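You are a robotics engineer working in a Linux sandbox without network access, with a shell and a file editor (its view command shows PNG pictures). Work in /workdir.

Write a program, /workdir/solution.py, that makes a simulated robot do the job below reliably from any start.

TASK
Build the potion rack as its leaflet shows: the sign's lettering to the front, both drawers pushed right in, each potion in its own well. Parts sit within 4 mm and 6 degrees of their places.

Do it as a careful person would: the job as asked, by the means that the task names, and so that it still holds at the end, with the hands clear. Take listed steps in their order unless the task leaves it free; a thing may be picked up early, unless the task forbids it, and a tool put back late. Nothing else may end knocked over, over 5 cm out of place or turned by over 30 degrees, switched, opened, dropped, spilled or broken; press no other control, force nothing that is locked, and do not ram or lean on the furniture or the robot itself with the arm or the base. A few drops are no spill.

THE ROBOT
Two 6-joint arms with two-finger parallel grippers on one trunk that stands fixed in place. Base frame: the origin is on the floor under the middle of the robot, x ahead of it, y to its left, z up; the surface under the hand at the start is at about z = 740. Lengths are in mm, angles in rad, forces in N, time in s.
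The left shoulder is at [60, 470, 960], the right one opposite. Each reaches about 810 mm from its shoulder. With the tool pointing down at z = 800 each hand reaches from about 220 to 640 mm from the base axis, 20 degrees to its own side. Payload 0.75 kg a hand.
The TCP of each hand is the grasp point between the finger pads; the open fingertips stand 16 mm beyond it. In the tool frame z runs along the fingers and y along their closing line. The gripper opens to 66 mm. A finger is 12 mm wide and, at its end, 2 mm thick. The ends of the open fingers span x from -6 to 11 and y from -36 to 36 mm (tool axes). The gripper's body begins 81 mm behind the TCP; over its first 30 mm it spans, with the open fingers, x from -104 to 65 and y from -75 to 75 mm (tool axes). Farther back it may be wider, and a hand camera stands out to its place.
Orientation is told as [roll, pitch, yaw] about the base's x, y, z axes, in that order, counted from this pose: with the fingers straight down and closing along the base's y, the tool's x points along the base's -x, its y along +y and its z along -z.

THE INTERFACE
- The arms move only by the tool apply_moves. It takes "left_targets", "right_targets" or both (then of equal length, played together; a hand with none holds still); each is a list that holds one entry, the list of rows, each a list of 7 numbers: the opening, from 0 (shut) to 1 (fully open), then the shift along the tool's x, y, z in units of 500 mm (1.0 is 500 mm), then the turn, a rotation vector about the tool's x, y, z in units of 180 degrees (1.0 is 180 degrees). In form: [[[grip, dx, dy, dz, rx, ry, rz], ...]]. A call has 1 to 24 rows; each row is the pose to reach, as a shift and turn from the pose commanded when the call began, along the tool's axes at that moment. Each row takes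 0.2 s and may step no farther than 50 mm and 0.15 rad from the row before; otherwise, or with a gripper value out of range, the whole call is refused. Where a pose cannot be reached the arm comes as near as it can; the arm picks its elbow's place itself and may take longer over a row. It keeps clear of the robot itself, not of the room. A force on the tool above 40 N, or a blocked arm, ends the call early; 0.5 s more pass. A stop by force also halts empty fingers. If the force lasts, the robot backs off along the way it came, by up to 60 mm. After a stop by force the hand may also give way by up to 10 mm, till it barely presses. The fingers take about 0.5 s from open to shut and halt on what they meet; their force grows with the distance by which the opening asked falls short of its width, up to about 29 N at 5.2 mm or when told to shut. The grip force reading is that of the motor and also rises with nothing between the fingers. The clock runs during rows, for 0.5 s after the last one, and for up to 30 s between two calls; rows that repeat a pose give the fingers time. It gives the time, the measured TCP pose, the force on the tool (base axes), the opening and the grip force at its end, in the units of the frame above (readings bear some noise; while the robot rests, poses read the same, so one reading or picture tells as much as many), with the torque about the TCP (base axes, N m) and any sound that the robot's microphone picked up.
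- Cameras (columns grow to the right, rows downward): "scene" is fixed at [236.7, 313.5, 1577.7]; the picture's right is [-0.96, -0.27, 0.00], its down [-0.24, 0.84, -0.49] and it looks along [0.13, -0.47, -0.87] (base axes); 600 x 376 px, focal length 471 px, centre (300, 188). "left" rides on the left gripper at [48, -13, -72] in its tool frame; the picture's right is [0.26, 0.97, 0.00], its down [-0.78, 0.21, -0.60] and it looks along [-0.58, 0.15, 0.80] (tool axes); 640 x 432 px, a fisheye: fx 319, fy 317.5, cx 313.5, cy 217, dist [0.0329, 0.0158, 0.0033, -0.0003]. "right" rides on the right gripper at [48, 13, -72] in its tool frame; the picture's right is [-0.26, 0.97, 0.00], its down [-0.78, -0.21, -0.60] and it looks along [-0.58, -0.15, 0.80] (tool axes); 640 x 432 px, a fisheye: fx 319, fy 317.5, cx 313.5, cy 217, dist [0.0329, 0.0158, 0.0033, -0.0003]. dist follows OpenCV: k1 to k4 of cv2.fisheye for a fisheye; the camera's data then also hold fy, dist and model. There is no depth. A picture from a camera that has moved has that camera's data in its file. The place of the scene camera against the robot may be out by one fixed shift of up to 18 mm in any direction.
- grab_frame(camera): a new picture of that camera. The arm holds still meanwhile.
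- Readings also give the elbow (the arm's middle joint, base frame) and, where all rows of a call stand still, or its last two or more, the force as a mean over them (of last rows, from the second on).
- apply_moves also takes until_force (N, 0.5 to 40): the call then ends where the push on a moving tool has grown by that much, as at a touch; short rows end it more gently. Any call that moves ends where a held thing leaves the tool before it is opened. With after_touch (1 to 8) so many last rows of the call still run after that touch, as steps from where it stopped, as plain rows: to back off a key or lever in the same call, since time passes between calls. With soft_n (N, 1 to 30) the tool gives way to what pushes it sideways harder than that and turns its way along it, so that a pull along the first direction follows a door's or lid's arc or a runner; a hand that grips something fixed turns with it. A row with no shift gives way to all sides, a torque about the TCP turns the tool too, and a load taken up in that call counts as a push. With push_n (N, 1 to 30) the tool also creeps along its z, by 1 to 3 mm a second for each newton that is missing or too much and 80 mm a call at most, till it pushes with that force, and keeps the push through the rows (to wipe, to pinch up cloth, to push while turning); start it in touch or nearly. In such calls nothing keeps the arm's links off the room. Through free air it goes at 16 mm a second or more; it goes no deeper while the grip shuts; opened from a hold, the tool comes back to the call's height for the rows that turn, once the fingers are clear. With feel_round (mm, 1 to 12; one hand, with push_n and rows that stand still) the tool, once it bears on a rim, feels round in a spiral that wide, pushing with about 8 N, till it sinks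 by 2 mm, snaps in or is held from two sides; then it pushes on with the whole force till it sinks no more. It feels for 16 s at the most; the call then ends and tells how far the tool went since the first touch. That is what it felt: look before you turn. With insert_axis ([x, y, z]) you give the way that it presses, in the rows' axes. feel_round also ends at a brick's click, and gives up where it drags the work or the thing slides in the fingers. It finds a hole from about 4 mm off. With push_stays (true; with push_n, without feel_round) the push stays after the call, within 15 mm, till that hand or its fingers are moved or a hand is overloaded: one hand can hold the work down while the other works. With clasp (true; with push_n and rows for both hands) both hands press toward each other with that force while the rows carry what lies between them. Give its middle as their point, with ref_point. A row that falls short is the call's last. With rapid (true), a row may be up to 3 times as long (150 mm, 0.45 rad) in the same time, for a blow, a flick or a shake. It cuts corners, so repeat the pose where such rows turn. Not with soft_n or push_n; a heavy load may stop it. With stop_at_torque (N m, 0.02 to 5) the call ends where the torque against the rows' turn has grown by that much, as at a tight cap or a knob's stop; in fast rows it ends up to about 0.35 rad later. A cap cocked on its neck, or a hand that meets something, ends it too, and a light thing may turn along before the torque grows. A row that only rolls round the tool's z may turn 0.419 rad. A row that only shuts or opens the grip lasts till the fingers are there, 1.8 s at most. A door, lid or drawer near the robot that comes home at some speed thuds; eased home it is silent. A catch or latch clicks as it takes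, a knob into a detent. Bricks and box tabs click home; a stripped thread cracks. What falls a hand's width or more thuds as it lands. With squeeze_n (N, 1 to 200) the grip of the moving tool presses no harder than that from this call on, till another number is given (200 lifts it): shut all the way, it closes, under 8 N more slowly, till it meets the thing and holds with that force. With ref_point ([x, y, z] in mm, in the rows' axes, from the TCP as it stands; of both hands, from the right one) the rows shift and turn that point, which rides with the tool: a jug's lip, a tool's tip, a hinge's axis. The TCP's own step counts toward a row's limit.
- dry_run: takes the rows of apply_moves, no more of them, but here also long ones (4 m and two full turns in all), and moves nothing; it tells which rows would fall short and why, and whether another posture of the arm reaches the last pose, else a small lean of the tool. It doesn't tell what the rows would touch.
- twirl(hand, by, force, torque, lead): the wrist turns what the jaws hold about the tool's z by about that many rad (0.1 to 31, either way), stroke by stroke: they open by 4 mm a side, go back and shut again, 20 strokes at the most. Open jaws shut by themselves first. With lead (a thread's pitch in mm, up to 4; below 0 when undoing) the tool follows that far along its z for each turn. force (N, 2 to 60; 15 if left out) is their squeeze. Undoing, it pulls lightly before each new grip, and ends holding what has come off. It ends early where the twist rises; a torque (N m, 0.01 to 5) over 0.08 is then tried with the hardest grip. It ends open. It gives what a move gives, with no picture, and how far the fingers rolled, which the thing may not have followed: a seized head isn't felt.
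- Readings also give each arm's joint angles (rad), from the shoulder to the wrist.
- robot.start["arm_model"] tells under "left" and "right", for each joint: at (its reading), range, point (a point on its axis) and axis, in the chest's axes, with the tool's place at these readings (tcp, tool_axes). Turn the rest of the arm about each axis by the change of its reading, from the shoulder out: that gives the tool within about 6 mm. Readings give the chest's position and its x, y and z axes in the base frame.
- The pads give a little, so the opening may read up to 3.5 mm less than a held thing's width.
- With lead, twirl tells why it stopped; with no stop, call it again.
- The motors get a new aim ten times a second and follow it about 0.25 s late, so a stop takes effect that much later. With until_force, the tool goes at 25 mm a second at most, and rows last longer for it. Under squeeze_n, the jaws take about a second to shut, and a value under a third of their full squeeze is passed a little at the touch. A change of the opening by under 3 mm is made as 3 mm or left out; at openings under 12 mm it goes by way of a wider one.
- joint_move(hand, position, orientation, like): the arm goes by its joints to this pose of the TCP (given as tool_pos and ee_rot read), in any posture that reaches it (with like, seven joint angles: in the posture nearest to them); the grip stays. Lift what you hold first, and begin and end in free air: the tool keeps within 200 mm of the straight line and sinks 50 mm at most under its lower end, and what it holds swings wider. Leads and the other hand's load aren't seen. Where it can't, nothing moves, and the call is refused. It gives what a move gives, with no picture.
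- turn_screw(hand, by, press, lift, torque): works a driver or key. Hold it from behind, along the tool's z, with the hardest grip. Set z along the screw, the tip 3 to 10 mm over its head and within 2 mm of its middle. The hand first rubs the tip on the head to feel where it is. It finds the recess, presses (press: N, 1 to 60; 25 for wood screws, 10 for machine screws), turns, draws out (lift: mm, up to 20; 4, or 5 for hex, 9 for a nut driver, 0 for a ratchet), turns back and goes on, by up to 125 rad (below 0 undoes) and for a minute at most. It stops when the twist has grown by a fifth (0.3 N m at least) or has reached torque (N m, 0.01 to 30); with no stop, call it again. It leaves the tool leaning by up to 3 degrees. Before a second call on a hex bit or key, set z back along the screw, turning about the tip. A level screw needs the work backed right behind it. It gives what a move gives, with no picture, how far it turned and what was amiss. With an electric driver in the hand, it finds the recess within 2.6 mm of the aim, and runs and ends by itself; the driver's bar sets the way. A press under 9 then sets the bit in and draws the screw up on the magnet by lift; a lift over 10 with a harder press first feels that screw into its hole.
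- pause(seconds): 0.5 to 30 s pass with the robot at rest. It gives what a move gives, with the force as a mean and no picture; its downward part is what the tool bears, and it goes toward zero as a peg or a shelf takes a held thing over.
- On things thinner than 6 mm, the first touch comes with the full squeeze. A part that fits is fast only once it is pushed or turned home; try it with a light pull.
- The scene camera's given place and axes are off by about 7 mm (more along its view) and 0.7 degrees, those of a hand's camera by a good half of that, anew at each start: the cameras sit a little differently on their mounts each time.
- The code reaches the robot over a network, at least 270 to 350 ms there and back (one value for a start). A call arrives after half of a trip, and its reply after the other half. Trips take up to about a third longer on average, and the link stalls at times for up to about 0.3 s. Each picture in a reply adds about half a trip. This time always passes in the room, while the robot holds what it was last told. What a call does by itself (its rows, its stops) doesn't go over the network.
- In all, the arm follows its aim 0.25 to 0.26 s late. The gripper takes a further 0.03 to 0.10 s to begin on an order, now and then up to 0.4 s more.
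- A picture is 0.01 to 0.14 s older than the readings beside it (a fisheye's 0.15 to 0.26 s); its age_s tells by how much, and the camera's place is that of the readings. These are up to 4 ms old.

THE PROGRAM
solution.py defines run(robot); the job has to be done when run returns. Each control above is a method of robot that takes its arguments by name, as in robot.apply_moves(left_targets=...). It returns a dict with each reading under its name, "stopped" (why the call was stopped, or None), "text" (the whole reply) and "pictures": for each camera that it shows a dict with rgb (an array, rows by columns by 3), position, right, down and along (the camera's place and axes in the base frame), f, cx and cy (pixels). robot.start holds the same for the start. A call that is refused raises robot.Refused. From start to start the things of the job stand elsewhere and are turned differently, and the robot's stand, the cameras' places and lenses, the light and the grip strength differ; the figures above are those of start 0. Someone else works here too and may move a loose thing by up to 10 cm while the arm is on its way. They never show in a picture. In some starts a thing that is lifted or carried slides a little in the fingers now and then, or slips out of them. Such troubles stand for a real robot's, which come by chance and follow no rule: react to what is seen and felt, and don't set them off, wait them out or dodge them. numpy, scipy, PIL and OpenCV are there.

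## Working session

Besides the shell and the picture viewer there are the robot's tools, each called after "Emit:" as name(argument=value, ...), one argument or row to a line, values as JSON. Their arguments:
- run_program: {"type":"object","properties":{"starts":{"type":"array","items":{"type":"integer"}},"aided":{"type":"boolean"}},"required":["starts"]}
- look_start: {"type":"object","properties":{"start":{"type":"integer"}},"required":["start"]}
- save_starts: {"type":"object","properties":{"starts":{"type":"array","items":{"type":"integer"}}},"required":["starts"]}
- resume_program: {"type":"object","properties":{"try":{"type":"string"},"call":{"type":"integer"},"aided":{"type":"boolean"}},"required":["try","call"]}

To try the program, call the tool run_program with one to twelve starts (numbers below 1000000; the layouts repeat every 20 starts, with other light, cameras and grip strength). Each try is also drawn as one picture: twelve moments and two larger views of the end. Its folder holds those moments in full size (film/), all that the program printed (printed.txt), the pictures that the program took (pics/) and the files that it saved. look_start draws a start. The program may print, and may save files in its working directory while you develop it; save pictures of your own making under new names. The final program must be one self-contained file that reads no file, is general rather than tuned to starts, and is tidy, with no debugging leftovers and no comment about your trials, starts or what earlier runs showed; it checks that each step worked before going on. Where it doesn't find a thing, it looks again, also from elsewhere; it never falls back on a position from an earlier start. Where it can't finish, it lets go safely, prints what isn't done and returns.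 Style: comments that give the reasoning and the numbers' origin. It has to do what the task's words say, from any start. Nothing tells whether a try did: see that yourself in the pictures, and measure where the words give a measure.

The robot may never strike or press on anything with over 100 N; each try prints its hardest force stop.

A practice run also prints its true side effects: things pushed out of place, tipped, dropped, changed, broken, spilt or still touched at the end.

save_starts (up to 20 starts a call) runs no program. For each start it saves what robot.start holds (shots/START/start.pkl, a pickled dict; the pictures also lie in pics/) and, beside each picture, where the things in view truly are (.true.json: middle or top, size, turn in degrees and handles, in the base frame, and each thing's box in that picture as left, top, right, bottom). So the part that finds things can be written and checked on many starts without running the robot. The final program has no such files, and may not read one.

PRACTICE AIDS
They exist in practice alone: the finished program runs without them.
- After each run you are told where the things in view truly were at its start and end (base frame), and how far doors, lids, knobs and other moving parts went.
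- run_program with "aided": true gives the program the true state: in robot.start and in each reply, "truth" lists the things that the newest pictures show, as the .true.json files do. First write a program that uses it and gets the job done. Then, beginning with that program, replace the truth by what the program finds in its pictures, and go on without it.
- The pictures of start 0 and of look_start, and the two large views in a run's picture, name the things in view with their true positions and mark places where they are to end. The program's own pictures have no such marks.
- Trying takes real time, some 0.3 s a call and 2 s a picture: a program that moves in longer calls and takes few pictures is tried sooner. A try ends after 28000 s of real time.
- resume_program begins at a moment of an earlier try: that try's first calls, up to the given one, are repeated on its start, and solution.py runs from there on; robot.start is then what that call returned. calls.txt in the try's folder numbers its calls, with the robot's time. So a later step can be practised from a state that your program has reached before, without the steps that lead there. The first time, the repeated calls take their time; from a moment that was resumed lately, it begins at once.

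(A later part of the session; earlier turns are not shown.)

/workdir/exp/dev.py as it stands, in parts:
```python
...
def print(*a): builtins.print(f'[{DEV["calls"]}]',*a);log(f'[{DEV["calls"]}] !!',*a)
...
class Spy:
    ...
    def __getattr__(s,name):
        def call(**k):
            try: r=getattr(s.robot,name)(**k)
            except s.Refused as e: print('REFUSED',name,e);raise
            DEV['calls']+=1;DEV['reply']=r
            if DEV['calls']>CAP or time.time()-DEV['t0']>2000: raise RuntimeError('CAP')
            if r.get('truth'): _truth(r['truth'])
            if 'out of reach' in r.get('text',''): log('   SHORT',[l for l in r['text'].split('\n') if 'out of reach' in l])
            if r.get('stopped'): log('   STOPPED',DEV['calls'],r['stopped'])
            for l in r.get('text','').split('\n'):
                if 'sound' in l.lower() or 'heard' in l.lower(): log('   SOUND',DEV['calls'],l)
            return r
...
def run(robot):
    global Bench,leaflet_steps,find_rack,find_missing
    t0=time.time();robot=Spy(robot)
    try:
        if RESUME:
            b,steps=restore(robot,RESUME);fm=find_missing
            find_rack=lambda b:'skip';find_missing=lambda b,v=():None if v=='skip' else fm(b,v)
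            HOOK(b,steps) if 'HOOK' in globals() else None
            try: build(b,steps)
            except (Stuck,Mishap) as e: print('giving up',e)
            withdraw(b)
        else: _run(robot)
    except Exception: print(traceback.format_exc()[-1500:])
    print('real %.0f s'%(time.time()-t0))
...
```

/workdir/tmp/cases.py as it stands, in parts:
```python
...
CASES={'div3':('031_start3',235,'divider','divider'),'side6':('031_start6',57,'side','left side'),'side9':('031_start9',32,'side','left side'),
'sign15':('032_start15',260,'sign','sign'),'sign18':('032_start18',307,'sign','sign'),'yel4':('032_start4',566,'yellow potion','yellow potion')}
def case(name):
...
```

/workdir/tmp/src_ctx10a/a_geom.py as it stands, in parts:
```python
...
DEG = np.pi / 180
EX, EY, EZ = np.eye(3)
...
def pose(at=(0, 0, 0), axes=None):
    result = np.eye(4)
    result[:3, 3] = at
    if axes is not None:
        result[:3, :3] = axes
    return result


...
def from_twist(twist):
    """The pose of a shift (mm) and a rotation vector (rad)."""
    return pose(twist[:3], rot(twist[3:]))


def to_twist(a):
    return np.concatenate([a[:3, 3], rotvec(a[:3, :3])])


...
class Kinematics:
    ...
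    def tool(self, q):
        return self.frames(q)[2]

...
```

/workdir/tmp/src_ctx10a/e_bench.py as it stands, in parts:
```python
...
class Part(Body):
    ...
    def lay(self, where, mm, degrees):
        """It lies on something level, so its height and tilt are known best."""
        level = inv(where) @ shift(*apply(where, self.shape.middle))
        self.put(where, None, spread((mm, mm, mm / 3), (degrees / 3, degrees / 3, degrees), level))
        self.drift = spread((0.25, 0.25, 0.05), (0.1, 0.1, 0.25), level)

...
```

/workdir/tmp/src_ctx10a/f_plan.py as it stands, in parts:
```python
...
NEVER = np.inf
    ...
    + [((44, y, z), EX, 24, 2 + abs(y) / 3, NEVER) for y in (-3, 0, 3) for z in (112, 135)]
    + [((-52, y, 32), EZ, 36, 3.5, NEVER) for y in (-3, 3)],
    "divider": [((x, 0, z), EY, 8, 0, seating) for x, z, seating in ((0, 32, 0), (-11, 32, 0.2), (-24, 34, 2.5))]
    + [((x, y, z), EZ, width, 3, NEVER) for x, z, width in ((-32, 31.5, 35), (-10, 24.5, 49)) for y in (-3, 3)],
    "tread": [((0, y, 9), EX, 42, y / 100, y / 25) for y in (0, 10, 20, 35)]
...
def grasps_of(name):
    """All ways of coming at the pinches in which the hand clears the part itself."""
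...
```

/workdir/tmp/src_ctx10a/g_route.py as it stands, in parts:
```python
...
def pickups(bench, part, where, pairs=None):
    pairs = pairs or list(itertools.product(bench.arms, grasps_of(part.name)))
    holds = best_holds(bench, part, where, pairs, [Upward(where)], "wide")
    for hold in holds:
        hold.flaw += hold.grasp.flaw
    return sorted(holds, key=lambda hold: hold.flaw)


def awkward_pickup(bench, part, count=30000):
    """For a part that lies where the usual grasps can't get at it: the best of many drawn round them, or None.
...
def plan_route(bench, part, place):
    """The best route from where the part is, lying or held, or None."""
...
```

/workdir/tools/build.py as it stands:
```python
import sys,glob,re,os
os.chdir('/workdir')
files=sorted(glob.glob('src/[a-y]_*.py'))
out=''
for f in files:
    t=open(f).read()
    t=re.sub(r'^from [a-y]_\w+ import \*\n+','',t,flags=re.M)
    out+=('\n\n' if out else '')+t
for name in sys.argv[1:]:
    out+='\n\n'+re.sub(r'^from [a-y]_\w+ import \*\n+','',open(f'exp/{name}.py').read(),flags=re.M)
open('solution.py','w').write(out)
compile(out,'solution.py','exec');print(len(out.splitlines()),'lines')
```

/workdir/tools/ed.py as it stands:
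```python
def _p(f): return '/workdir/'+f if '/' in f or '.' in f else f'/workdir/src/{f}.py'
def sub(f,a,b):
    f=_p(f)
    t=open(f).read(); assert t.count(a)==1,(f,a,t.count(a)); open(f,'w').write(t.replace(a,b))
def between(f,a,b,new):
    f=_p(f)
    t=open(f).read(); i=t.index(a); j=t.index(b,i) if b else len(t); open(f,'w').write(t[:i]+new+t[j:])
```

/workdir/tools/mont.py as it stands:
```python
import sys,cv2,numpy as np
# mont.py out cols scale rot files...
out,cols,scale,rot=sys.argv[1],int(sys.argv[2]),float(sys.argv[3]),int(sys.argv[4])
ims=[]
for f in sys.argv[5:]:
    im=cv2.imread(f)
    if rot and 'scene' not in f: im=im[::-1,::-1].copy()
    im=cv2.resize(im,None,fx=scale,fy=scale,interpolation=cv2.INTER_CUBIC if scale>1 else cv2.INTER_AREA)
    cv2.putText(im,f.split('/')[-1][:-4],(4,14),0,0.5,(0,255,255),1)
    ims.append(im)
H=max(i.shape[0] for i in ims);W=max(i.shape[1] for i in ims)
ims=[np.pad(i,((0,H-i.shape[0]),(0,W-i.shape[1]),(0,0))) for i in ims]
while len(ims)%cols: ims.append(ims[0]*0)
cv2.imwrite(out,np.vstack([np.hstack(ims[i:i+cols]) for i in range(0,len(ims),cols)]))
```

View /workdir/tmp/m.jpg

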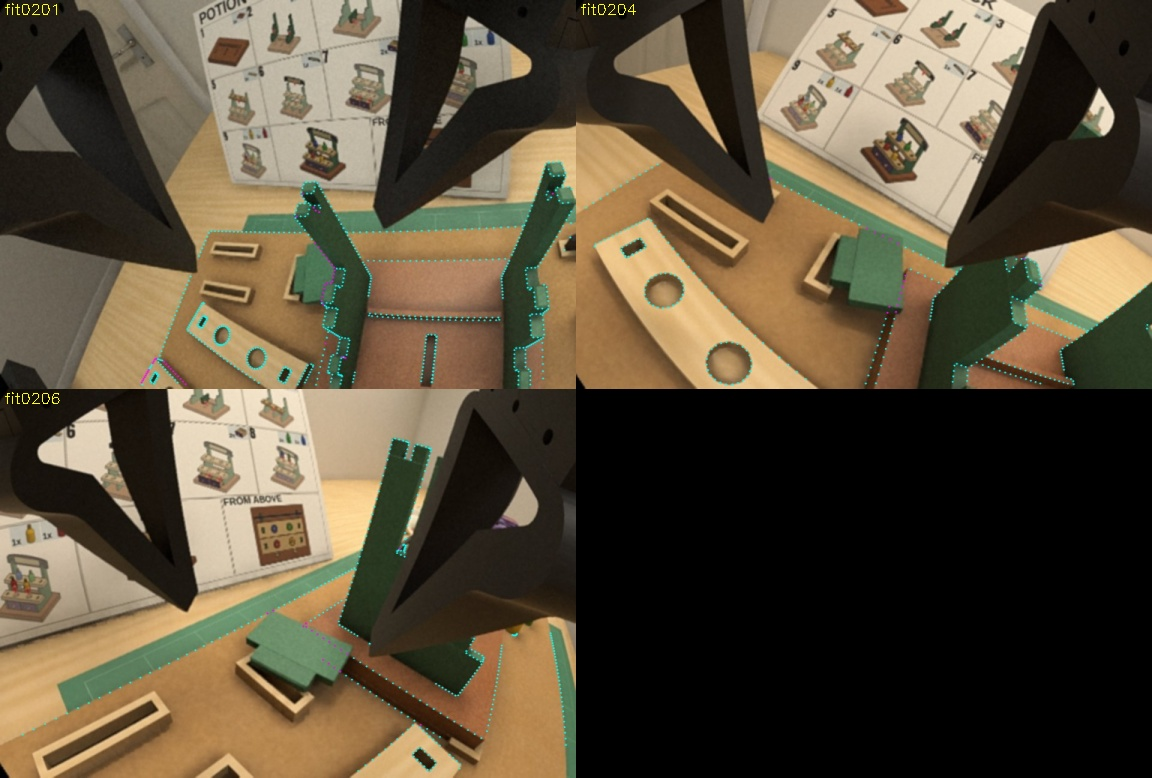

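```bash
cd /workdir && ./py - <<'E'
from ed import *
sub('f_plan','''    + [((-52, y, 32), EZ, 36, 3.5, NEVER) for y in (-3, 3)],''','''    + [((-52, y, 32), EZ, 36, 3.5, NEVER) for y in (-3, 3)] + [((-35, y, 60), EX, 14, 4, NEVER) for y in (-3, 3)],''')
sub('f_plan','''for y in (-3, 3)],
    "tread"''','''for y in (-3, 3)]
    + [((0, y, 4), EX, 44, 3, NEVER) for y in (-3, 3)],
    "tread"''')
E
cat > tmp/t.py <<'E'
from cases import *
import time
for n in ('side','divider'):
    print(n,collections.Counter(tuple(g.pinch.round().astype(int).tolist()) for g in grasps_of(n)))
CASES['d12']=('034_start12',195,'divider','divider')
b,parts,pl=case('d12')
a=b.arms[0];p=a.held;a.held=None;p.lay(b.plinth.pose@from_twist(np.r_[61.1,146.5,14,np.array([-13.4,111.7,-129.9])*DEG]),.5,.5)
t=time.time();u=pickups(b,p,p.pose);print(len(u),[(round(h.flaw,1),h.grasp.pinch.round()) for h in u[:3]],time.time()-t)
for k in range(3):
    h=awkward_pickup(b,p);print(None if h is None else (h.arm.name,round(h.flaw,1),h.grasp.pinch.round(),h.grasp.width,(to_twist(h.skew)[3:]/DEG).round(),(p.pose@h.twin@h.grasp.tool@h.skew)[:3,2].round(2)),time.time()-t)
r=plan_route(b,p,pl);print(r and (r.flaw,r.taker,r.seat),time.time()-t)
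E
./py tmp/t.py
```

```text
side Counter({(0, 0, 56): 36, (44, -3, 135): 36, (44, 0, 135): 36, (44, 3, 135): 36, (-4, 0, 40): 35, (20, 0, 44): 35, (-22, 0, 38): 32, (2, 0, 78): 31, (22, 0, 76): 31, (44, 0, 105): 31, (-42, 0, 36): 29, (44, 0, 138): 29, (44, 0, 70): 28, (44, 0, 40): 23, (44, -3, 112): 14, (44, 0, 112): 14, (44, 3, 112): 14, (-52, -3, 32): 9, (-52, 3, 32): 9})
divider Counter({(0, 0, 32): 48, (-11, 0, 32): 48, (-24, 0, 34): 48, (-10, -3, 24): 48, (-10, 3, 24): 48, (-32, -3, 32): 9, (-32, 3, 32): 9, (0, -3, 4): 9, (0, 3, 4): 9})
note: holds divider
6 [(np.float64(5.1), array([ 0., -3.,  4.])), (np.float64(5.1), array([0., 3., 4.])), (np.float64(5.3), array([0., 3., 4.]))] 0.14873504638671875
('left', np.float64(4.7), array([ 0., -0.,  1.]), 44, array([-9.,  0., -2.]), array([-0.1, -0.3, -0.9])) 3.29866361618042
('left', np.float64(3.8), array([0., 2., 3.]), 44, array([-5.,  0., -2.]), array([ 0. , -0.6, -0.8])) 6.253032684326172
('left', np.float64(3.2), array([ 0., -4., -0.]), 44, array([-3.,  0.,  1.]), array([-0. , -0.3, -0.9])) 9.044625520706177
(np.float64(10.13943660147465), <g_route.Hold object at 0x7fbf0ab58ad0>, None) 10.680452823638916
```

```bash
cd /workdir && ./py - <<'E'
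from ed import *
sub('f_plan',''' + [((-35, y, 60), EX, 14, 4, NEVER) for y in (-3, 3)],''',''',''')
E
cat > exp/drop2.py <<'E'
DROPS=collections.Counter({'tread':2,'sign':1,'drawer':1,'red potion':1,'blue potion':1,'green potion':1,'yellow potion':1})
NSTEPS=9
E
sed -i "s/time.time()-DEV\['t0'\]>2000/time.time()-DEV['t0']>2400/" exp/dev.py; ./py tools/build.py dev drop drop2
```

```text
2784 lines
```

Emit:
run_program(
  starts=[15,18,19,8],
  aided=true,
)

```text
start 15: the program ran to its end; ended at 2607 s after 779 calls; force stops 0; side effects: pr yellow is still touched; picture: runs/035_start15/film.png
truly, at the start (base frame, mm): stepped side middle [518.0, 176.0, 831.0], turned 0.0 degrees; bottle tread middle [378.0, 145.0, 756.0], turned -90.0 degrees; herb drawer middle [422.0, -251.0, 766.0], turned -80.0 degrees; stepped side middle [458.0, 164.0, 831.0], turned -180.0 degrees; bottle tread middle [300.0, 145.0, 756.0], turned -90.0 degrees; herb drawer middle [422.0, -348.0, 766.0], turned -105.0 degrees; drawer divider middle [488.0, 68.0, 773.0], turned -90.0 degrees; potions sign middle [521.0, -302.0, 769.0], turned -90.0 degrees; red potion middle [328.0, -327.0, 774.0], turned -90.0 degrees; yellow potion middle [328.0, -215.0, 774.0], turned -90.0 degrees; blue potion middle [303.0, -383.0, 774.0], turned -90.0 degrees; green potion middle [283.0, -268.0, 774.0], turned -62.0 degrees; potion rack plinth middle [428.0, -80.0, 764.0], turned -90.0 degrees; potion rack board middle [403.0, -80.0, 750.0], turned -90.0 degrees; potion rack leaflet middle [704.0, 29.0, 873.0], turned -91.0 degrees
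truly, at the end (base frame, mm): stepped side middle [435.0, -147.0, 837.0], turned -90.0 degrees; bottle tread middle [444.0, -80.0, 854.0], turned -90.0 degrees; herb drawer middle [408.0, -48.0, 786.0], turned -90.0 degrees; stepped side middle [435.0, -15.0, 837.0], turned -90.0 degrees; bottle tread middle [400.0, -81.0, 812.0], turned -90.0 degrees; herb drawer middle [409.0, -113.0, 786.0], turned -90.0 degrees; potions sign middle [557.0, -167.0, 751.0], turned -89.0 degrees; red potion middle [400.0, -53.0, 835.0], turned -72.0 degrees; blue potion middle [303.0, -383.0, 774.0], turned -90.0 degrees; green potion middle [492.0, -212.0, 760.0], turned 22.0 degrees; tea towel middle [548.0, -553.0, 760.0], its own corners [[542.0, -685.0, 741.0], [608.0, -571.0, 742.0], [491.0, -448.0, 741.0], [521.0, -637.0, 759.0]], 23% lying open; potion rack plinth middle [429.0, -80.0, 764.0], turned -90.0 degrees; potion rack board middle [403.0, -80.0, 750.0], turned -90.0 degrees
short: out of reach
[541] the left arm stopped short: out of reach
[548] the left arm stopped short: out of reach
[555] the left arm stopped short: out of reach
[562] the left arm stopped short: out of reach
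[569] the left arm stopped short: out of reach
[576] the left arm stopped short: out of reach
[583] the left arm stopped short: out of reach
[583] REFUSED joint_move it found no way there; nothing moved
[590] the left arm stopped short: out of reach
[590] REFUSED joint_move it found no way there; nothing moved
[597] the left arm stopped short: out of reach
[604] the left arm stopped short: out of reach
[604] SKIP blue potion too many
[615] DROP red potion row 8 of 28 at [ -65.3 -185.6  100.9    0.9    7.5 -121.9]
[616] dropped
[617] the red potion has slipped out
[682] DROP yellow potion row 14 of 39 at [-168.1  -62.3   96.9  -53.   -24.8   63.8]
[683] dropped
[684] the yellow potion has slipped out
[719] can't find the yellow potion
[756] can't find the yellow potion
[774] Traceback (most recent call last):
  File "solution.py", line 2737, in run
    else: _run(robot)
          ~~~~^^^^^^^
  File "solution.py", line 2584, in run
    build(bench, steps)
    ~~~~~^^^^^^^^^^^^^^
  File "solution.py", line 2774, in build
    take_stock(bench);advance(bench,places)
    ~~~~~~~~~~^^^^^^^
  File "solution.py", line 2723, in take_stock
    return _stock(b)
  File "solution.py", line 2403, in take_stock
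    find_missing(bench)
    ~~~~~~~~~~~~^^^^^^^
  File "solution.py", line 2637, in new
    log(f'[{DEV["calls"]}] {name}',fn(*a,**k));return old(*a,**k)
                                                      ~~~^^^^^^^^
  File "solution.py", line 2320, in find_missing
    arm = go_to_see(bench, bench.arms, target, direction)
  File "solution.py", line 2255, in go_to_see
    travel(bench, arm, tool)
    ~~~~~~^^^^^^^^^^^^^^^^^^
  File "solution.py", line 2763, in travel
    return _travel(b,arm,tool)
  File "solution.py", line 1719, in travel
    arm.play(path)
    ~~~~~~~~^^^^^^
  File "solution.py", line 940, in play
    self._send(aims + aims[-1:], **options)
    ~~~~~~~~~~^^^^^^^^^^^^^^^^^^^^^^^^^^^^^
  File "solution.py", line 908, in _send
    reply = self.robot.apply_moves(**{self.name + "_targets": [rows]}, **options)
  File "solution.py", line 2621, in call
    if DEV['calls']>CAP or time.time()-DEV['t0']>2400: raise RuntimeError('CAP')
                                                       ^^^^^^^^^^^^^^^^^^^^^^^^^
RuntimeError: CAP

[774] real 2424 s

start 18: the program ran to its end; ended at 2630 s after 916 calls; force stops 0; side effects: none; picture: runs/035_start18/film.png
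truly, at the start (base frame, mm): stepped side middle [568.0, 126.0, 831.0], turned 0.0 degrees; bottle tread middle [428.0, 95.0, 756.0], turned -90.0 degrees; herb drawer middle [472.0, -301.0, 766.0], turned -80.0 degrees; stepped side middle [508.0, 114.0, 831.0], turned -180.0 degrees; bottle tread middle [343.0, -93.0, 756.0], turned 88.0 degrees; herb drawer middle [472.0, -398.0, 766.0], turned -105.0 degrees; drawer divider middle [538.0, 18.0, 773.0], turned -90.0 degrees; potions sign middle [571.0, -352.0, 769.0], turned -90.0 degrees; red potion middle [378.0, -377.0, 774.0], turned -90.0 degrees; yellow potion middle [378.0, -265.0, 774.0], turned -90.0 degrees; blue potion middle [377.0, -440.0, 774.0], turned 86.0 degrees; green potion middle [363.0, -317.0, 774.0], turned -157.0 degrees; potion rack plinth middle [478.0, -130.0, 764.0], turned -90.0 degrees; potion rack board middle [453.0, -130.0, 750.0], turned -90.0 degrees
truly, at the end (base frame, mm): stepped side middle [485.0, -64.0, 837.0], turned -90.0 degrees; bottle tread middle [450.0, -129.0, 812.0], turned -90.0 degrees; herb drawer middle [353.0, 17.0, 766.0], turned -90.0 degrees; stepped side middle [485.0, -196.0, 837.0], turned -90.0 degrees; bottle tread middle [373.0, -133.0, 760.0], turned 90.0 degrees; herb drawer middle [472.0, -398.0, 766.0], turned -105.0 degrees; drawer divider middle [465.0, -130.0, 780.0], turned 90.0 degrees; potions sign middle [529.0, -130.0, 919.0], turned -90.0 degrees; red potion middle [159.0, -46.0, 57.0], turned -5.0 degrees; yellow potion middle [450.0, -157.0, 835.0], turned 114.0 degrees; blue potion middle [477.0, -114.0, 794.0], turned 148.0 degrees; tea towel middle [598.0, -603.0, 760.0], its own corners [[591.0, -736.0, 741.0], [657.0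, -621.0, 742.0], [541.0, -498.0, 741.0], [570.0, -688.0, 759.0]], 23% lying open
dropped
[293] the sign has slipped out
[344] DROP drawer row 7 of 31 at [ -17.4 -149.3  117.9   -1.     8.3   10.7]
[345] dropped
[346] the drawer has slipped out
[404] the drawer isn't where it was
[613] SKIP left drawer too many
[632] DROP blue potion row 5 of 38 at [ -84.4 -294.6   89.4   -8.5   -4.8  152. ]
[633] dropped
[634] the blue potion has slipped out
[675] the blue potion isn't where it was
[716] the blue potion isn't where it was
[747] DROP green potion row 6 of 32 at [-104.7 -193.5   70.     0.9    9.1   96.1]
[748] dropped
[749] the green potion has slipped out
[785] the green potion isn't where it was
[811] SKIP blue potion no hand can get at the blue potion
[822] DROP yellow potion row 10 of 16 at [-51.  -56.8 108.7  -2.5   3.8 -21.5]
[823] dropped
[824] the yellow potion has slipped out
[878] DROP red potion row 22 of 28 at [-50.5   3.1 233.4  -5.2   5.1   1.3]
[879] dropped
[880] the red potion has slipped out
[915] can't find the red potion
[916]       ~~~~^^^^^^^
  File "solution.py", line 2584, in run
    build(bench, steps)
    ~~~~~^^^^^^^^^^^^^^
  File "solution.py", line 2774, in build
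    take_stock(bench);advance(bench,places)
    ~~~~~~~~~~^^^^^^^
  File "solution.py", line 2723, in take_stock
    return _stock(b)
  File "solution.py", line 2403, in take_stock
    find_missing(bench)
    ~~~~~~~~~~~~^^^^^^^
  File "solution.py", line 2637, in new
    log(f'[{DEV["calls"]}] {name}',fn(*a,**k));return old(*a,**k)
                                                      ~~~^^^^^^^^
  File "solution.py", line 2320, in find_missing
    arm = go_to_see(bench, bench.arms, target, direction)
  File "solution.py", line 2253, in go_to_see
    park(bench, bench.other(arm))
    ~~~~^^^^^^^^^^^^^^^^^^^^^^^^^
  File "solution.py", line 1726, in park
    travel(bench, arm, parked)
    ~~~~~~^^^^^^^^^^^^^^^^^^^^
  File "solution.py", line 2763, in travel
    return _travel(b,arm,tool)
  File "solution.py", line 1719, in travel
    arm.play(path)
    ~~~~~~~~^^^^^^
  File "solution.py", line 940, in play
    self._send(aims + aims[-1:], **options)
    ~~~~~~~~~~^^^^^^^^^^^^^^^^^^^^^^^^^^^^^
  File "solution.py", line 908, in _send
    reply = self.robot.apply_moves(**{self.name + "_targets": [rows]}, **options)
  File "solution.py", line 2621, in call
    if DEV['calls']>CAP or time.time()-DEV['t0']>2400: raise RuntimeError('CAP')
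                                                       ^^^^^^^^^^^^^^^^^^^^^^^^^
RuntimeError: CAP

[916] real 2416 s

start 19: the program ran to its end; ended at 1824 s after 802 calls; force stops 0; side effects: none; picture: runs/035_start19/film.png
truly, at the start (base frame, mm): stepped side middle [568.0, 176.0, 831.0], turned 0.0 degrees; bottle tread middle [405.0, 188.0, 756.0], turned -44.0 degrees; herb drawer middle [472.0, -251.0, 766.0], turned -80.0 degrees; stepped side middle [508.0, 164.0, 831.0], turned -180.0 degrees; bottle tread middle [321.0, -152.0, 756.0], turned 79.0 degrees; herb drawer middle [472.0, -348.0, 766.0], turned -105.0 degrees; drawer divider middle [538.0, 68.0, 773.0], turned -90.0 degrees; potions sign middle [571.0, -302.0, 769.0], turned -90.0 degrees; red potion middle [378.0, -327.0, 774.0], turned -90.0 degrees; yellow potion middle [397.0, -236.0, 774.0], turned 5.0 degrees; blue potion middle [368.0, -380.0, 774.0], turned 83.0 degrees; green potion middle [353.0, -271.0, 774.0], turned -90.0 degrees; potion rack plinth middle [478.0, -80.0, 764.0], turned -90.0 degrees; potion rack board middle [453.0, -80.0, 750.0], turned -90.0 degrees
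truly, at the end (base frame, mm): stepped side middle [485.0, -146.0, 837.0], turned -90.0 degrees; bottle tread middle [494.0, -81.0, 854.0], turned -90.0 degrees; herb drawer middle [459.0, -114.0, 786.0], turned -90.0 degrees; stepped side middle [485.0, -15.0, 837.0], turned -90.0 degrees; bottle tread middle [450.0, -80.0, 812.0], turned 90.0 degrees; herb drawer middle [459.0, -48.0, 786.0], turned -90.0 degrees; drawer divider middle [466.0, -81.0, 780.0], turned 90.0 degrees; potions sign middle [529.0, -80.0, 919.0], turned -90.0 degrees; red potion middle [449.0, -53.0, 835.0], turned -24.0 degrees; yellow potion middle [449.0, -108.0, 835.0], turned 45.0 degrees; blue potion middle [493.0, -52.0, 877.0], turned 123.0 degrees; green potion middle [494.0, -109.0, 877.0], turned -105.0 degrees; tea towel middle [598.0, -553.0, 760.0], its own corners [[592.0, -685.0, 741.0], [658.0, -571.0, 742.0], [541.0, -448.0, 741.0], [571.0, -637.0, 759.0]], 23% lying open
[39]     seating left side -> False [ 7.2  0.3 27.   5.6 -3.7 -0.8]
[192] DROP tread row 5 of 15 at [-143.3  -43.6   68.4    0.1   -2.4   -7.1]
[193] dropped
[194] the tread has slipped out
[249] DROP tread row 5 of 16 at [ -77.4  231.5   94.2   -0.1    1.  -143.1]
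[250] dropped
[251] the tread has slipped out
[327] DROP sign row 5 of 18 at [  99.4 -157.9  120.3   -2.8   -1.6    0.8]
[328] dropped
[329] the sign has slipped out
[373] DROP drawer row 8 of 26 at [ -15.7 -184.9  149.3   -0.2    0.2  -12.7]
[374] dropped
[375] the drawer has slipped out
[383] the drawer doesn't look right
[499] DROP blue potion row 5 of 39 at [ -91.2 -290.7   89.    -8.3   -7.2  144.7]
[500] dropped
[501] the blue potion has slipped out
[557] DROP green potion row 6 of 33 at [-118.1 -195.8   85.2   -6.9   15.2  110.8]
[558] dropped
[559] the green potion has slipped out
[637] DROP red potion row 6 of 29 at [ -87.5 -229.6  137.     5.8    6.1 -152.9]
[638] dropped
[639] the red potion has slipped out
[716] DROP yellow potion row 5 of 33 at [-110.6 -157.5  106.3    1.4    0.9  166.3]
[717] dropped
[718] the yellow potion has slipped out
[802] the rack is built
[802] real 1441 s

start 8: the program ran to its end; ended at 2257 s after 444 calls; force stops 0; side effects: none; picture: runs/035_start8/film.png
truly, at the start (base frame, mm): stepped side middle [568.0, 126.0, 831.0], turned 0.0 degrees; bottle tread middle [428.0, 95.0, 756.0], turned -90.0 degrees; herb drawer middle [472.0, -301.0, 766.0], turned -80.0 degrees; stepped side middle [508.0, 114.0, 831.0], turned -180.0 degrees; bottle tread middle [317.0, 101.0, 756.0], turned -98.0 degrees; herb drawer middle [472.0, -398.0, 766.0], turned -105.0 degrees; drawer divider middle [538.0, 18.0, 773.0], turned -90.0 degrees; potions sign middle [571.0, -352.0, 769.0], turned -90.0 degrees; red potion middle [378.0, -377.0, 774.0], turned -90.0 degrees; yellow potion middle [397.0, -289.0, 774.0], turned 88.0 degrees; blue potion middle [353.0, -433.0, 774.0], turned -90.0 degrees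; green potion middle [353.0, -321.0, 774.0], turned -90.0 degrees; potion rack plinth middle [478.0, -130.0, 764.0], turned -90.0 degrees; potion rack board middle [453.0, -130.0, 750.0], turned -90.0 degrees; potion rack leaflet middle [781.0, -122.0, 873.0], turned -89.0 degrees
truly, at the end (base frame, mm): stepped side middle [484.0, -63.0, 837.0], turned -90.0 degrees; bottle tread middle [493.0, -129.0, 854.0], turned -90.0 degrees; herb drawer middle [472.0, -301.0, 766.0], turned -80.0 degrees; stepped side middle [484.0, -195.0, 837.0], turned -90.0 degrees; bottle tread middle [449.0, -129.0, 812.0], turned -90.0 degrees; herb drawer middle [472.0, -398.0, 766.0], turned -105.0 degrees; drawer divider middle [465.0, -130.0, 780.0], turned 90.0 degrees; potions sign middle [607.0, -259.0, 750.0], turned -91.0 degrees; red potion middle [378.0, -377.0, 774.0], turned -90.0 degrees; yellow potion middle [397.0, -289.0, 774.0], turned 88.0 degrees; blue potion middle [353.0, -433.0, 774.0], turned -90.0 degrees; green potion middle [353.0, -321.0, 774.0], turned -90.0 degrees; potion rack plinth middle [478.0, -130.0, 764.0], turned -90.0 degrees; potion rack board middle [453.0, -130.0, 750.0], turned -90.0 degrees; potion rack leaflet middle [781.0, -122.0, 873.0], turned -89.0 degrees
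[208] DROP tread row 19 of 19 at [-30.7  -1.5  87.4  -0.1  -6.6   0.1]
[209] dropped
[210] the tread has slipped out
[245] can't find the tread
[281] can't find the tread
[281] SKIP lower tread too many
[295] DROP tread row 7 of 7 at [-139.8  152.3   31.7    0.    -0.5  179.8]
[296] dropped
[297] the tread has slipped out
[354] DROP sign row 5 of 18 at [ 102.8 -134.3  124.8   -2.3   -1.8    1.1]
[355] dropped
[356] the sign has slipped out
[394] a closer look doesn't bear out the sign
[422] a closer look doesn't bear out the sign
[444] Traceback (most recent call last):
  File "solution.py", line 2737, in run
    else: _run(robot)
          ~~~~^^^^^^^
  File "solution.py", line 2584, in run
    build(bench, steps)
    ~~~~~^^^^^^^^^^^^^^
  File "solution.py", line 2774, in build
    take_stock(bench);advance(bench,places)
    ~~~~~~~~~~^^^^^^^
  File "solution.py", line 2723, in take_stock
    return _stock(b)
  File "solution.py", line 2403, in take_stock
    find_missing(bench)
    ~~~~~~~~~~~~^^^^^^^
  File "solution.py", line 2637, in new
    log(f'[{DEV["calls"]}] {name}',fn(*a,**k));return old(*a,**k)
                                                      ~~~^^^^^^^^
  File "solution.py", line 2320, in find_missing
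    arm = go_to_see(bench, bench.arms, target, direction)
  File "solution.py", line 2255, in go_to_see
    travel(bench, arm, tool)
    ~~~~~~^^^^^^^^^^^^^^^^^^
  File "solution.py", line 2763, in travel
    return _travel(b,arm,tool)
  File "solution.py", line 1719, in travel
    arm.play(path)
    ~~~~~~~~^^^^^^
  File "solution.py", line 940, in play
    self._send(aims + aims[-1:], **options)
    ~~~~~~~~~~^^^^^^^^^^^^^^^^^^^^^^^^^^^^^
  File "solution.py", line 908, in _send
    reply = self.robot.apply_moves(**{self.name + "_targets": [rows]}, **options)
  File "solution.py", line 2621, in call
    if DEV['calls']>CAP or time.time()-DEV['t0']>2400: raise RuntimeError('CAP')
                                                       ^^^^^^^^^^^^^^^^^^^^^^^^^
RuntimeError: CAP

[444] real 2417 s
```

```bash
cd /workdir && ./py - <<'E'
from ed import *
sub('exp/dev.py',"    except Exception: print(traceback.format_exc()[-1500:])","    except Exception as e: print('CAP' if str(e)=='CAP' else traceback.format_exc()[-900:])")
E
grep -n "!!" runs/035_start15/log.txt | head -32 | cut -c1-160; grep -n "SHORT" runs/035_start15/log.txt | head -2 | cut -c1-400
```

```text
100:[136] !! the divider has slid in the fingers
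133:[179] !! DROP tread row 7 of 43 at [-113.6  205.4  148.7    8.2    5.8  159.9]
135:[180] !! dropped
137:[181] !! the tread has slipped out
178:[238] !! DROP tread row 5 of 39 at [-45.1 213.8 149.4   5.5   4.3 166.2]
180:[239] !! dropped
182:[240] !! the tread has slipped out
223:[295] !! DROP sign row 8 of 17 at [ 91.8 -89.4 183.8  -3.   -4.8   1.4]
225:[296] !! dropped
227:[297] !! the sign has slipped out
238:[307] !! SKIP sign no hand can get at the sign
245:[319] !! DROP drawer row 5 of 22 at [  -9.1 -150.6  145.7   -0.1    0.4    7.9]
247:[320] !! dropped
249:[321] !! the drawer has slipped out
323:[431] !! DROP green potion row 8 of 26 at [ -82.7 -136.   117.8    1.7    4.   -83.7]
324:[432] !! dropped
326:[433] !! the green potion has slipped out
335:[441] !! things have moved, so the grasp of the green potion has to be planned anew
346:[456] !! things have moved, so the grasp of the green potion has to be planned anew
353:[464] !! the left arm stopped short: out of reach
360:[471] !! the left arm stopped short: out of reach
363:[471] !! REFUSED joint_move it found no way there; nothing moved
368:[478] !! the left arm stopped short: out of reach
375:[485] !! the left arm stopped short: out of reach
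378:[485] !! REFUSED joint_move it found no way there; nothing moved
383:[492] !! the left arm stopped short: out of reach
390:[499] !! the left arm stopped short: out of reach
397:[506] !! the left arm stopped short: out of reach
400:[506] !! REFUSED joint_move it found no way there; nothing moved
405:[513] !! the left arm stopped short: out of reach
412:[520] !! the left arm stopped short: out of reach
419:[527] !! the left arm stopped short: out of reach
352:   SHORT ["left hand out of reach, approached as far as the arm can: row 3 (row 3: the arm would meet the robot's body; short by 9.0 mm and 0.07 rad)"]
359:   SHORT ["left hand out of reach, approached as far as the arm can: row 3 (row 3: the arm would meet the robot's body; short by 8.0 mm and 0.07 rad)"]
```

```bash
cd /workdir && sed -n '226,238p;326,362p' runs/035_start15/log.txt | cut -c1-190; ./py tools/mont.py tmp/m.jpg 2 0.6 0 runs/035_start15/fit030[57].jpg runs/035_start15/fit046[0-3].jpg
```

```text
== checkpoint 296
[297] !! the sign has slipped out
[297] find_missing ['sign']
   look299 r marks=369,0.81 hand[-1.8  1.3 -0.8  0.1  0.1  0.1] tread:29,0.43
   look301 r marks=413,0.88 hand[-1.5 -0.4 -1.  -0.2 -0.   0.1]
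   seek sign (True, 170) False  7s
   look305 l marks=355,0.83 hand[-1.4 -0.9  0.8 -0.2  0.  -0.1]
   seek sign (True, 170) False  10s
   look307 l marks=325,0.92 hand[ 0.5  0.4 -0.2  0.1 -0.1 -0. ]
   seek sign (True, 1000) True [-250.3  423.5   22.4 -141.7   10.9 -109.2] err[-360.   509.2   15.2] 25s
   seek sign (True, 35) True [-249.9  422.1   21.8 -142.5    9.9 -109.3] err[-359.6  507.8   14.6] 19s
[307] awkward_pickup sign
[307] !! SKIP sign no hand can get at the sign
[433] !! the green potion has slipped out
[433] find_missing ['green potion']
   look435 r marks=738,0.89 hand[-0.4  1.3  0.  -0.1 -0.   0.1] yellow potion:44,0.07 DOUBT:yellow potion
   look437 r marks=833,0.92 hand[ 0.2  1.6 -0.  -0.2 -0.   0. ] yellow potion:58,0.05 DOUBT:yellow potion
   seek green potion (True, 170) True [  50.3 -113.3   19.9  -36.6  126.5  -88.3] err[ 0.8 -0.6  0.6] 5s
   look439 r marks=256,0.92 hand[ 0.3  0.2 -0.3 -0.1 -0.2 -0. ] DOUBT:yellow potion
   seek green potion (True, 35) True [  55.  -108.8   11.6   42.    86.8  -67.9] err[ 0.8 -0.2  1.1] 12s
[439] pick_up green potion R 2.4 p[ 0 0 21] z[ -1  2 -10] cam[-3 9 2] str478
   look441 r marks=108,0.92 hand[-0.6  0.1 -1.  -0.2 -0.2 -0. ] green potion=65,0.89 at[  55.1 -108.7   11.1   41.4   87.2  -66.5] err[1.4 0.  0.4] yellow potion:64,0.20 DOUBT:yellow potion
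[441] !! things have moved, so the grasp of the green potion has to be planned anew
== checkpoint 441
[441] find_missing ['yellow potion']
   look444 r marks=732,0.89 hand[-0.2  1.7  0.1 -0.  -0.   0.1]
   look446 r marks=829,0.91 hand[ 0.6  1.8 -0.1  0.  -0.1  0. ]
   seek yellow potion (True, 170) True [-111.8 -134.7    9.2  -85.8  -57.3   88.9] err[ 0.2  0.3 -1.5] 6s
   look448 r marks=686,0.96 hand[ 0.6  0.2  0.3 -0.  -0.2  0. ] sign:26,0.12 DOUBT:sign
   look452 l marks=171,0.78 hand[0.8 0.6 1.  0.  0.1 0.1] DOUBT:sign
   seek yellow potion (True, 35) True [-112.  -135.1    9.9 -116.   -22.9  117.2] err[-0.   0.2 -1. ] 25s
[452] pick_up green potion R 2.6 p[ 0 0 21] z[ -1  2 -10] cam[-3 9 3] str481
   look456 r marks=108,0.92 hand[-0.8  0.4 -1.  -0.1 -0.1  0.1] green potion=64,0.89 at[  55.6 -108.7   11.1   40.4   88.2  -67.6] err[1.8 0.  0.3] DOUBT:sign
[456] !! things have moved, so the grasp of the green potion has to be planned anew
== checkpoint 456
[456] find_missing ['sign']
   look460 l marks=584,0.91 hand[-1.1 -1.1  1.7 -0.3  0.1  0. ]
   look462 l marks=56,1.00 hand[ 0.2 -0.1 -0.3 -0.  -0.2 -0. ]
   seek sign (True, 170) False  6s
   SHORT ["left hand out of reach, approached as far as the arm can: row 3 (row 3: the arm would meet the robot's body; short by 9.0 mm and 0.07 rad)"]
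[464] !! the left arm stopped short: out of reach
== checkpoint 464
[464] find_missing ['sign']
   look467 l marks=592,0.90 hand[-0.9 -0.7  1.6 -0.3  0.1  0. ]
   look469 l marks=55,0.98 hand[ 0.2 -0.1 -0.2 -0.  -0.2 -0. ]
   seek sign (True, 170) False  9s
   SHORT ["left hand out of reach, approached as far as the arm can: row 3 (row 3: the arm would meet the robot's body; short by 8.0 mm and 0.07 rad)"]
[471] !! the left arm stopped short: out of reach
== checkpoint 471
[471] find_missing ['sign']
```

View /workdir/tmp/m.jpg

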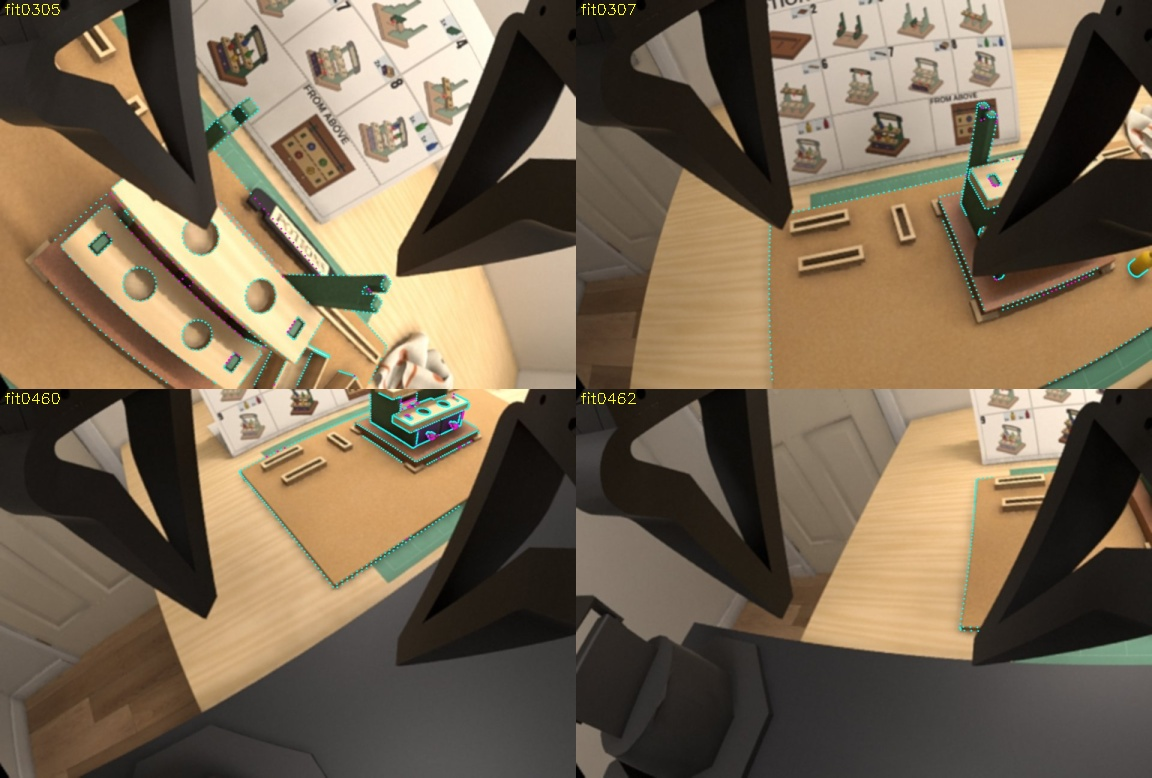

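```bash
cd /workdir && grep -n "!!" runs/035_start18/log.txt | head -9 | cut -c1-160; awk '/DROP tread/{f=1} f' runs/035_start18/log.txt | grep -v "lean\|sweep\|checkpoint" | sed -n '1,48p' | cut -c1-185
```

```text
138:[206] !! DROP tread row 6 of 11 at [-66.4  -1.4 112.   -0.2  -6.7  -0.2]
139:[207] !! dropped
141:[208] !! the tread has slipped out
155:[229] !! DROP tread row 4 of 4 at [-139.9  212.    31.3    0.6    0.3   -0.2]
156:[230] !! dropped
158:[231] !! the tread has slipped out
192:[274] !! SKIP upper tread no hand can get at the tread
201:[291] !! DROP sign row 6 of 19 at [  98.5 -153.9  130.4   -5.9   -3.     0.2]
203:[292] !! dropped
[206] !! DROP tread row 6 of 11 at [-66.4  -1.4 112.   -0.2  -6.7  -0.2]
[207] !! dropped
[208] !! the tread has slipped out
[208] find_missing ['tread']
   look210 r marks=675,0.96 hand[-1.1  1.1 -1.   0.1 -0.1  0. ]
   look212 r marks=545,0.97 hand[-0.7  0.5 -1.1 -0.3 -0.1  0. ]
   seek tread (True, 170) True [-106.7   -2.8   18.7  179.6   -0.2   10.6] err[-0.9 -0.8  0.7] 8s
   look214 r marks=457,0.93 hand[-1.  -0.4  0.1 -0.2 -0.2  0.1]
   look218 l marks=361,0.90 hand[-0.7  0.3  0.2  0.1 -0.2  0.1]
   seek tread (True, 35) True [-106.5   -2.5   18.1  179.3   -0.3   15.6] err[-0.3 -0.5  0.2] 17s
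[218] awkward_pickup tread
[218] pick_up tread L 0.7 p[0 0 9] z[ -0  0 -10] cam[ 1 10 0] str564
   look220 l marks=183,0.99 hand[-0.6  0.6 -0.7  0.5  0.2 -0.1] tread=64,1.00 at[-49.4 226.1   0.4   0.4  -0.  180. ] err[-0.4  0.1  0.4]
   look224 l marks=127,0.99 hand[ 0.3  0.  -0.   0.  -0.   0.1] tread=64,1.00 at[ -49.4  226.2    0.5   -0.4   -0.  -180. ] err[-0.4  0.2  0.5]
   look228 l marks=87,0.99 hand[ 0.2 -0.1 -0.3 -0.1  0.  -0. ] tread=78,0.96 w=41.4 slid[1.7 0.2] at[-50.6 228.2  33.7   0.4   0.8  -0.1] err[-0.5  0.2  0.7]
[228] put_down [367.4  64.2 749.    0.    0.   -3. ]
[229] !! DROP tread row 4 of 4 at [-139.9  212.    31.3    0.6    0.3   -0.2]
[230] !! dropped
[231] !! the tread has slipped out
[231] find_missing ['tread']
   look233 l marks=492,0.97 hand[ 0.3 -0.7 -0.6  0.  -0.1 -0.2]
   look235 l marks=327,0.98 hand[-0.4 -0.2 -2.   0.2  0.1  0. ]
   seek tread (True, 170) True [-141.1  211.2    0.9    0.2    0.3   -0. ] err[-1.   0.2  0.9] 14s
   look237 l marks=135,0.88 hand[-0.4 -0.1 -0.4  0.   0.1  0.1]
   look240 l marks=439,0.98 hand[ 0.8  0.3  0.5  0.2 -0.   0.1]
   seek tread (True, 35) True [-140.8  211.6    0.7    0.1    0.2   -0.1] err[-0.8  0.6  0.7] 33s
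[240] pick_up tread R 1.9 p[ 0 20 9] z[ 0 4 -9] cam[-1 -9 -4] str566
   look244 r marks=36,1.00 hand[-0.9  0.2 -0.6 -0.2 -0.1 -0.1] tread=59,1.00 at[-140.6  211.1    0.5   -0.     0.2   -0.1] err[-0.6  0.1  0.5]
   look247 r marks=35,0.97 hand[ 0.3 -0.1  0.2 -0.1  0.1 -0.1] tread=58,1.00 at[-140.6  211.2    0.4   -0.     0.2    0. ] err[-0.5  0.2  0.4]
   look252 r marks=10,1.00 hand[-0.2  0.  -0.1 -0.  -0.  -0. ] tread=80,0.70 w=41.6 slid[1.1 0.3] at[-140.4  210.5   32.1   -0.2    0.1   -0.1] err[-0.4 -0.4  0.1]
[252] seat lower tread R 1.5 p[ 0 20 9] z[ 0 4 -9] cam[-0 -9 -4] str483 pivot[0. 0. 0.] entry[-2.  -1.3 12.6  0.  -7.   0. ]
   look255 r marks=74,0.94 hand[-0.2  0.4 -0.6 -0.1 -0.2  0.1] tread=76,0.93 w=41.6 slid[1.  0.2] at[-31.8  -2.2  88.5   0.2  -6.6   0.1] err[-1.6 -0.3  0.4]
   look257 r marks=107,0.98 hand[ 0.1  0.2  0.  -0.1  0.  -0.1] tread=66,0.95 w=41.6 slid[1.1 0.2] at[-32.   -2.6  72.7   0.   -6.8  -0. ] err[-0.9 -0.6  0.7]
   look264 r marks=108,0.99 hand[ 0.2  0.   0.1  0.  -0.   0. ] tread=67,0.95 w=41.6 slid[1.  0.3] at[-29.9  -2.8  61.1  -0.3  -7.   -0.1] err[-0.7 -0.8  1. ]
   look267 r marks=124,0.97 hand[ 0.  -0.9  0.1 -0.1 -0.   0. ] tread=70,0.85 w=41.6 slid[0.9 0.8] at[-29.4  -1.5  57.1   0.1  -2.2  -0.1] err[-0.7 -0.5  0.1]
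    seating lower tread -> True [-0.7 -1.1  1.   0.3 -2.2 -0.1]
   look271 r marks=193,0.95 hand[-0.1 -0.2 -0.5 -0.2 -0.1  0. ] tread=69,0.91 at[-29.3  -1.2  56.6   0.1  -0.1   0. ] err[-0.3 -1.2  0.6]
   look274 r marks=369,0.96 hand[-0.2 -0.2 -0.2  0.  -0.  -0. ]
   refit tread 2 views 201,0.85 moved[-0.1 -0.2  0.2 -0.1  0.2 -0.1] err[-0.5 -1.1  0.7] 1s
   sits lower tread True [-0.5 -1.1  0.7  0.1  0.1  0. ]
[274] settle_in lower tread [-0.5 -1.1  0.7  0.1  0.1  0. ]
[274] awkward_pickup tread
[274] !! SKIP upper tread no hand can get at the tread
[275] pick_up sign R 0.3 p[ 0 0 27] z[ 0 5 -9] cam[-1 -9 -5] str513
   look277 r marks=49,0.98 hand[ 0.4 -1.8  0.3 -0.3 -0.5  0.1] sign=19,0.74 at[  93.9 -222.3    0.4   -0.3    0.4   -0.4] err[-0.  -1.2  0.4]
   look281 r marks=54,0.96 hand[-0.3  0.5 -0.  -0.1 -0.1 -0.1] sign=131,0.95 at[  93.6 -222.3    0.3   -0.3    0.8   -0.1] err[-0.1 -1.2  0.3]
   look288 r marks=10,1.00 hand[-0.1 -0.2 -0.1  0.1  0.   0. ] sign=34,0.76 w=5.1 slid[1.8 7.4] at[  91.7 -228.9   33.5   -7.9    0.8   -0.7] err[-0.  -5.1  1.4]
   look290 r marks=2,1.00 hand[-0.  -0.  -0.   0.1 -0.   0. ] sign=37,0.81 w=5.1 slid[0.4 1.7] at[  92.7 -227.7   34.8   -6.1    0.8   -0.4] err[-0.  -4.6  0.7]
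```

```bash
cd /workdir && awk '/DROP tread/{f=1} f' runs/035_start8/log.txt | grep -v "lean\|sweep\|checkpoint" | sed -n '1,12p' | cut -c1-185; awk '/DROP sign/{f=1} f' runs/035_start8/log.txt | grep "seek\|!!" | cut -c1-150 | head -24; ./py tools/mont.py tmp/m.jpg 3 0.42 0 $(ls runs/035_start8/fit021[0-9].jpg | head -3) $(ls runs/035_start8/fit03[56][0-9].jpg | sed -n '2,4p') $(ls runs/035_start8/fit03[89][0-9].jpg | tail -3)
```

```text
[208] !! DROP tread row 19 of 19 at [-30.7  -1.5  87.4  -0.1  -6.6   0.1]
[209] !! dropped
[210] !! the tread has slipped out
[210] find_missing ['tread']
   look212 r marks=522,0.71 hand[-0.7  0.8 -1.1  0.2 -0.1 -0.1] divider:48,0.35
   look214 r marks=520,0.73 hand[ 0.3  0.2 -0.6 -0.   0.1 -0. ] divider:59,0.46
   seek tread (True, 170) False  5s
   look217 l marks=536,0.67 hand[ 0.  -0.8  0.3 -0.2  0.  -0.1] divider:59,0.45
   seek tread (True, 170) False  8s
   look219 l marks=283,0.65 hand[ 0.3  1.1 -0.1 -0.  -0.  -0.1] side:50,0.28 side:42,0.41 divider:28,0.39
   seek tread (True, 1000) False  15s
   look222 r marks=219,0.98 hand[-1.1 -0.2 -0.8  0.1  0.1 -0.1]
[354] !! DROP sign row 5 of 18 at [ 102.8 -134.3  124.8   -2.3   -1.8    1.1]
[355] !! dropped
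[356] !! the sign has slipped out
   seek sign (True, 170) False  6s
   seek sign (True, 170) False  10s
   seek sign (True, 1000) False  17s
   seek sign (True, 1000) False  27s
   seek sign (True, 1000) False  29s
   seek sign (True, 1000) False  27s
   seek sign (True, 1000) False  30s
   seek sign (True, 1000) False  23s
   seek sign (True, 1000) False  29s
   seek sign (True, 1000) False  23s
   seek sign (True, 1000) False  22s
   seek sign (True, 1000) False  25s
   seek sign (True, 1000) False  23s
   seek sign (True, 1000) True [ 54.3 -70.6   2.7  53.9  78.4 -54.4] err[-67.8  39.7   1.6] 27s
   seek sign (True, 35) False  16s
[394] !! a closer look doesn't bear out the sign
   seek sign (True, 170) False  7s
   seek side (True, 170) True [115.5 222.8  55.1  50.1 -79.1  51. ] err[ 74.9  81.4 -32.3] 6s
   seek sign (True, 170) False  10s
   seek sign (True, 1000) False  21s
   seek sign (True, 1000) False  26s
```

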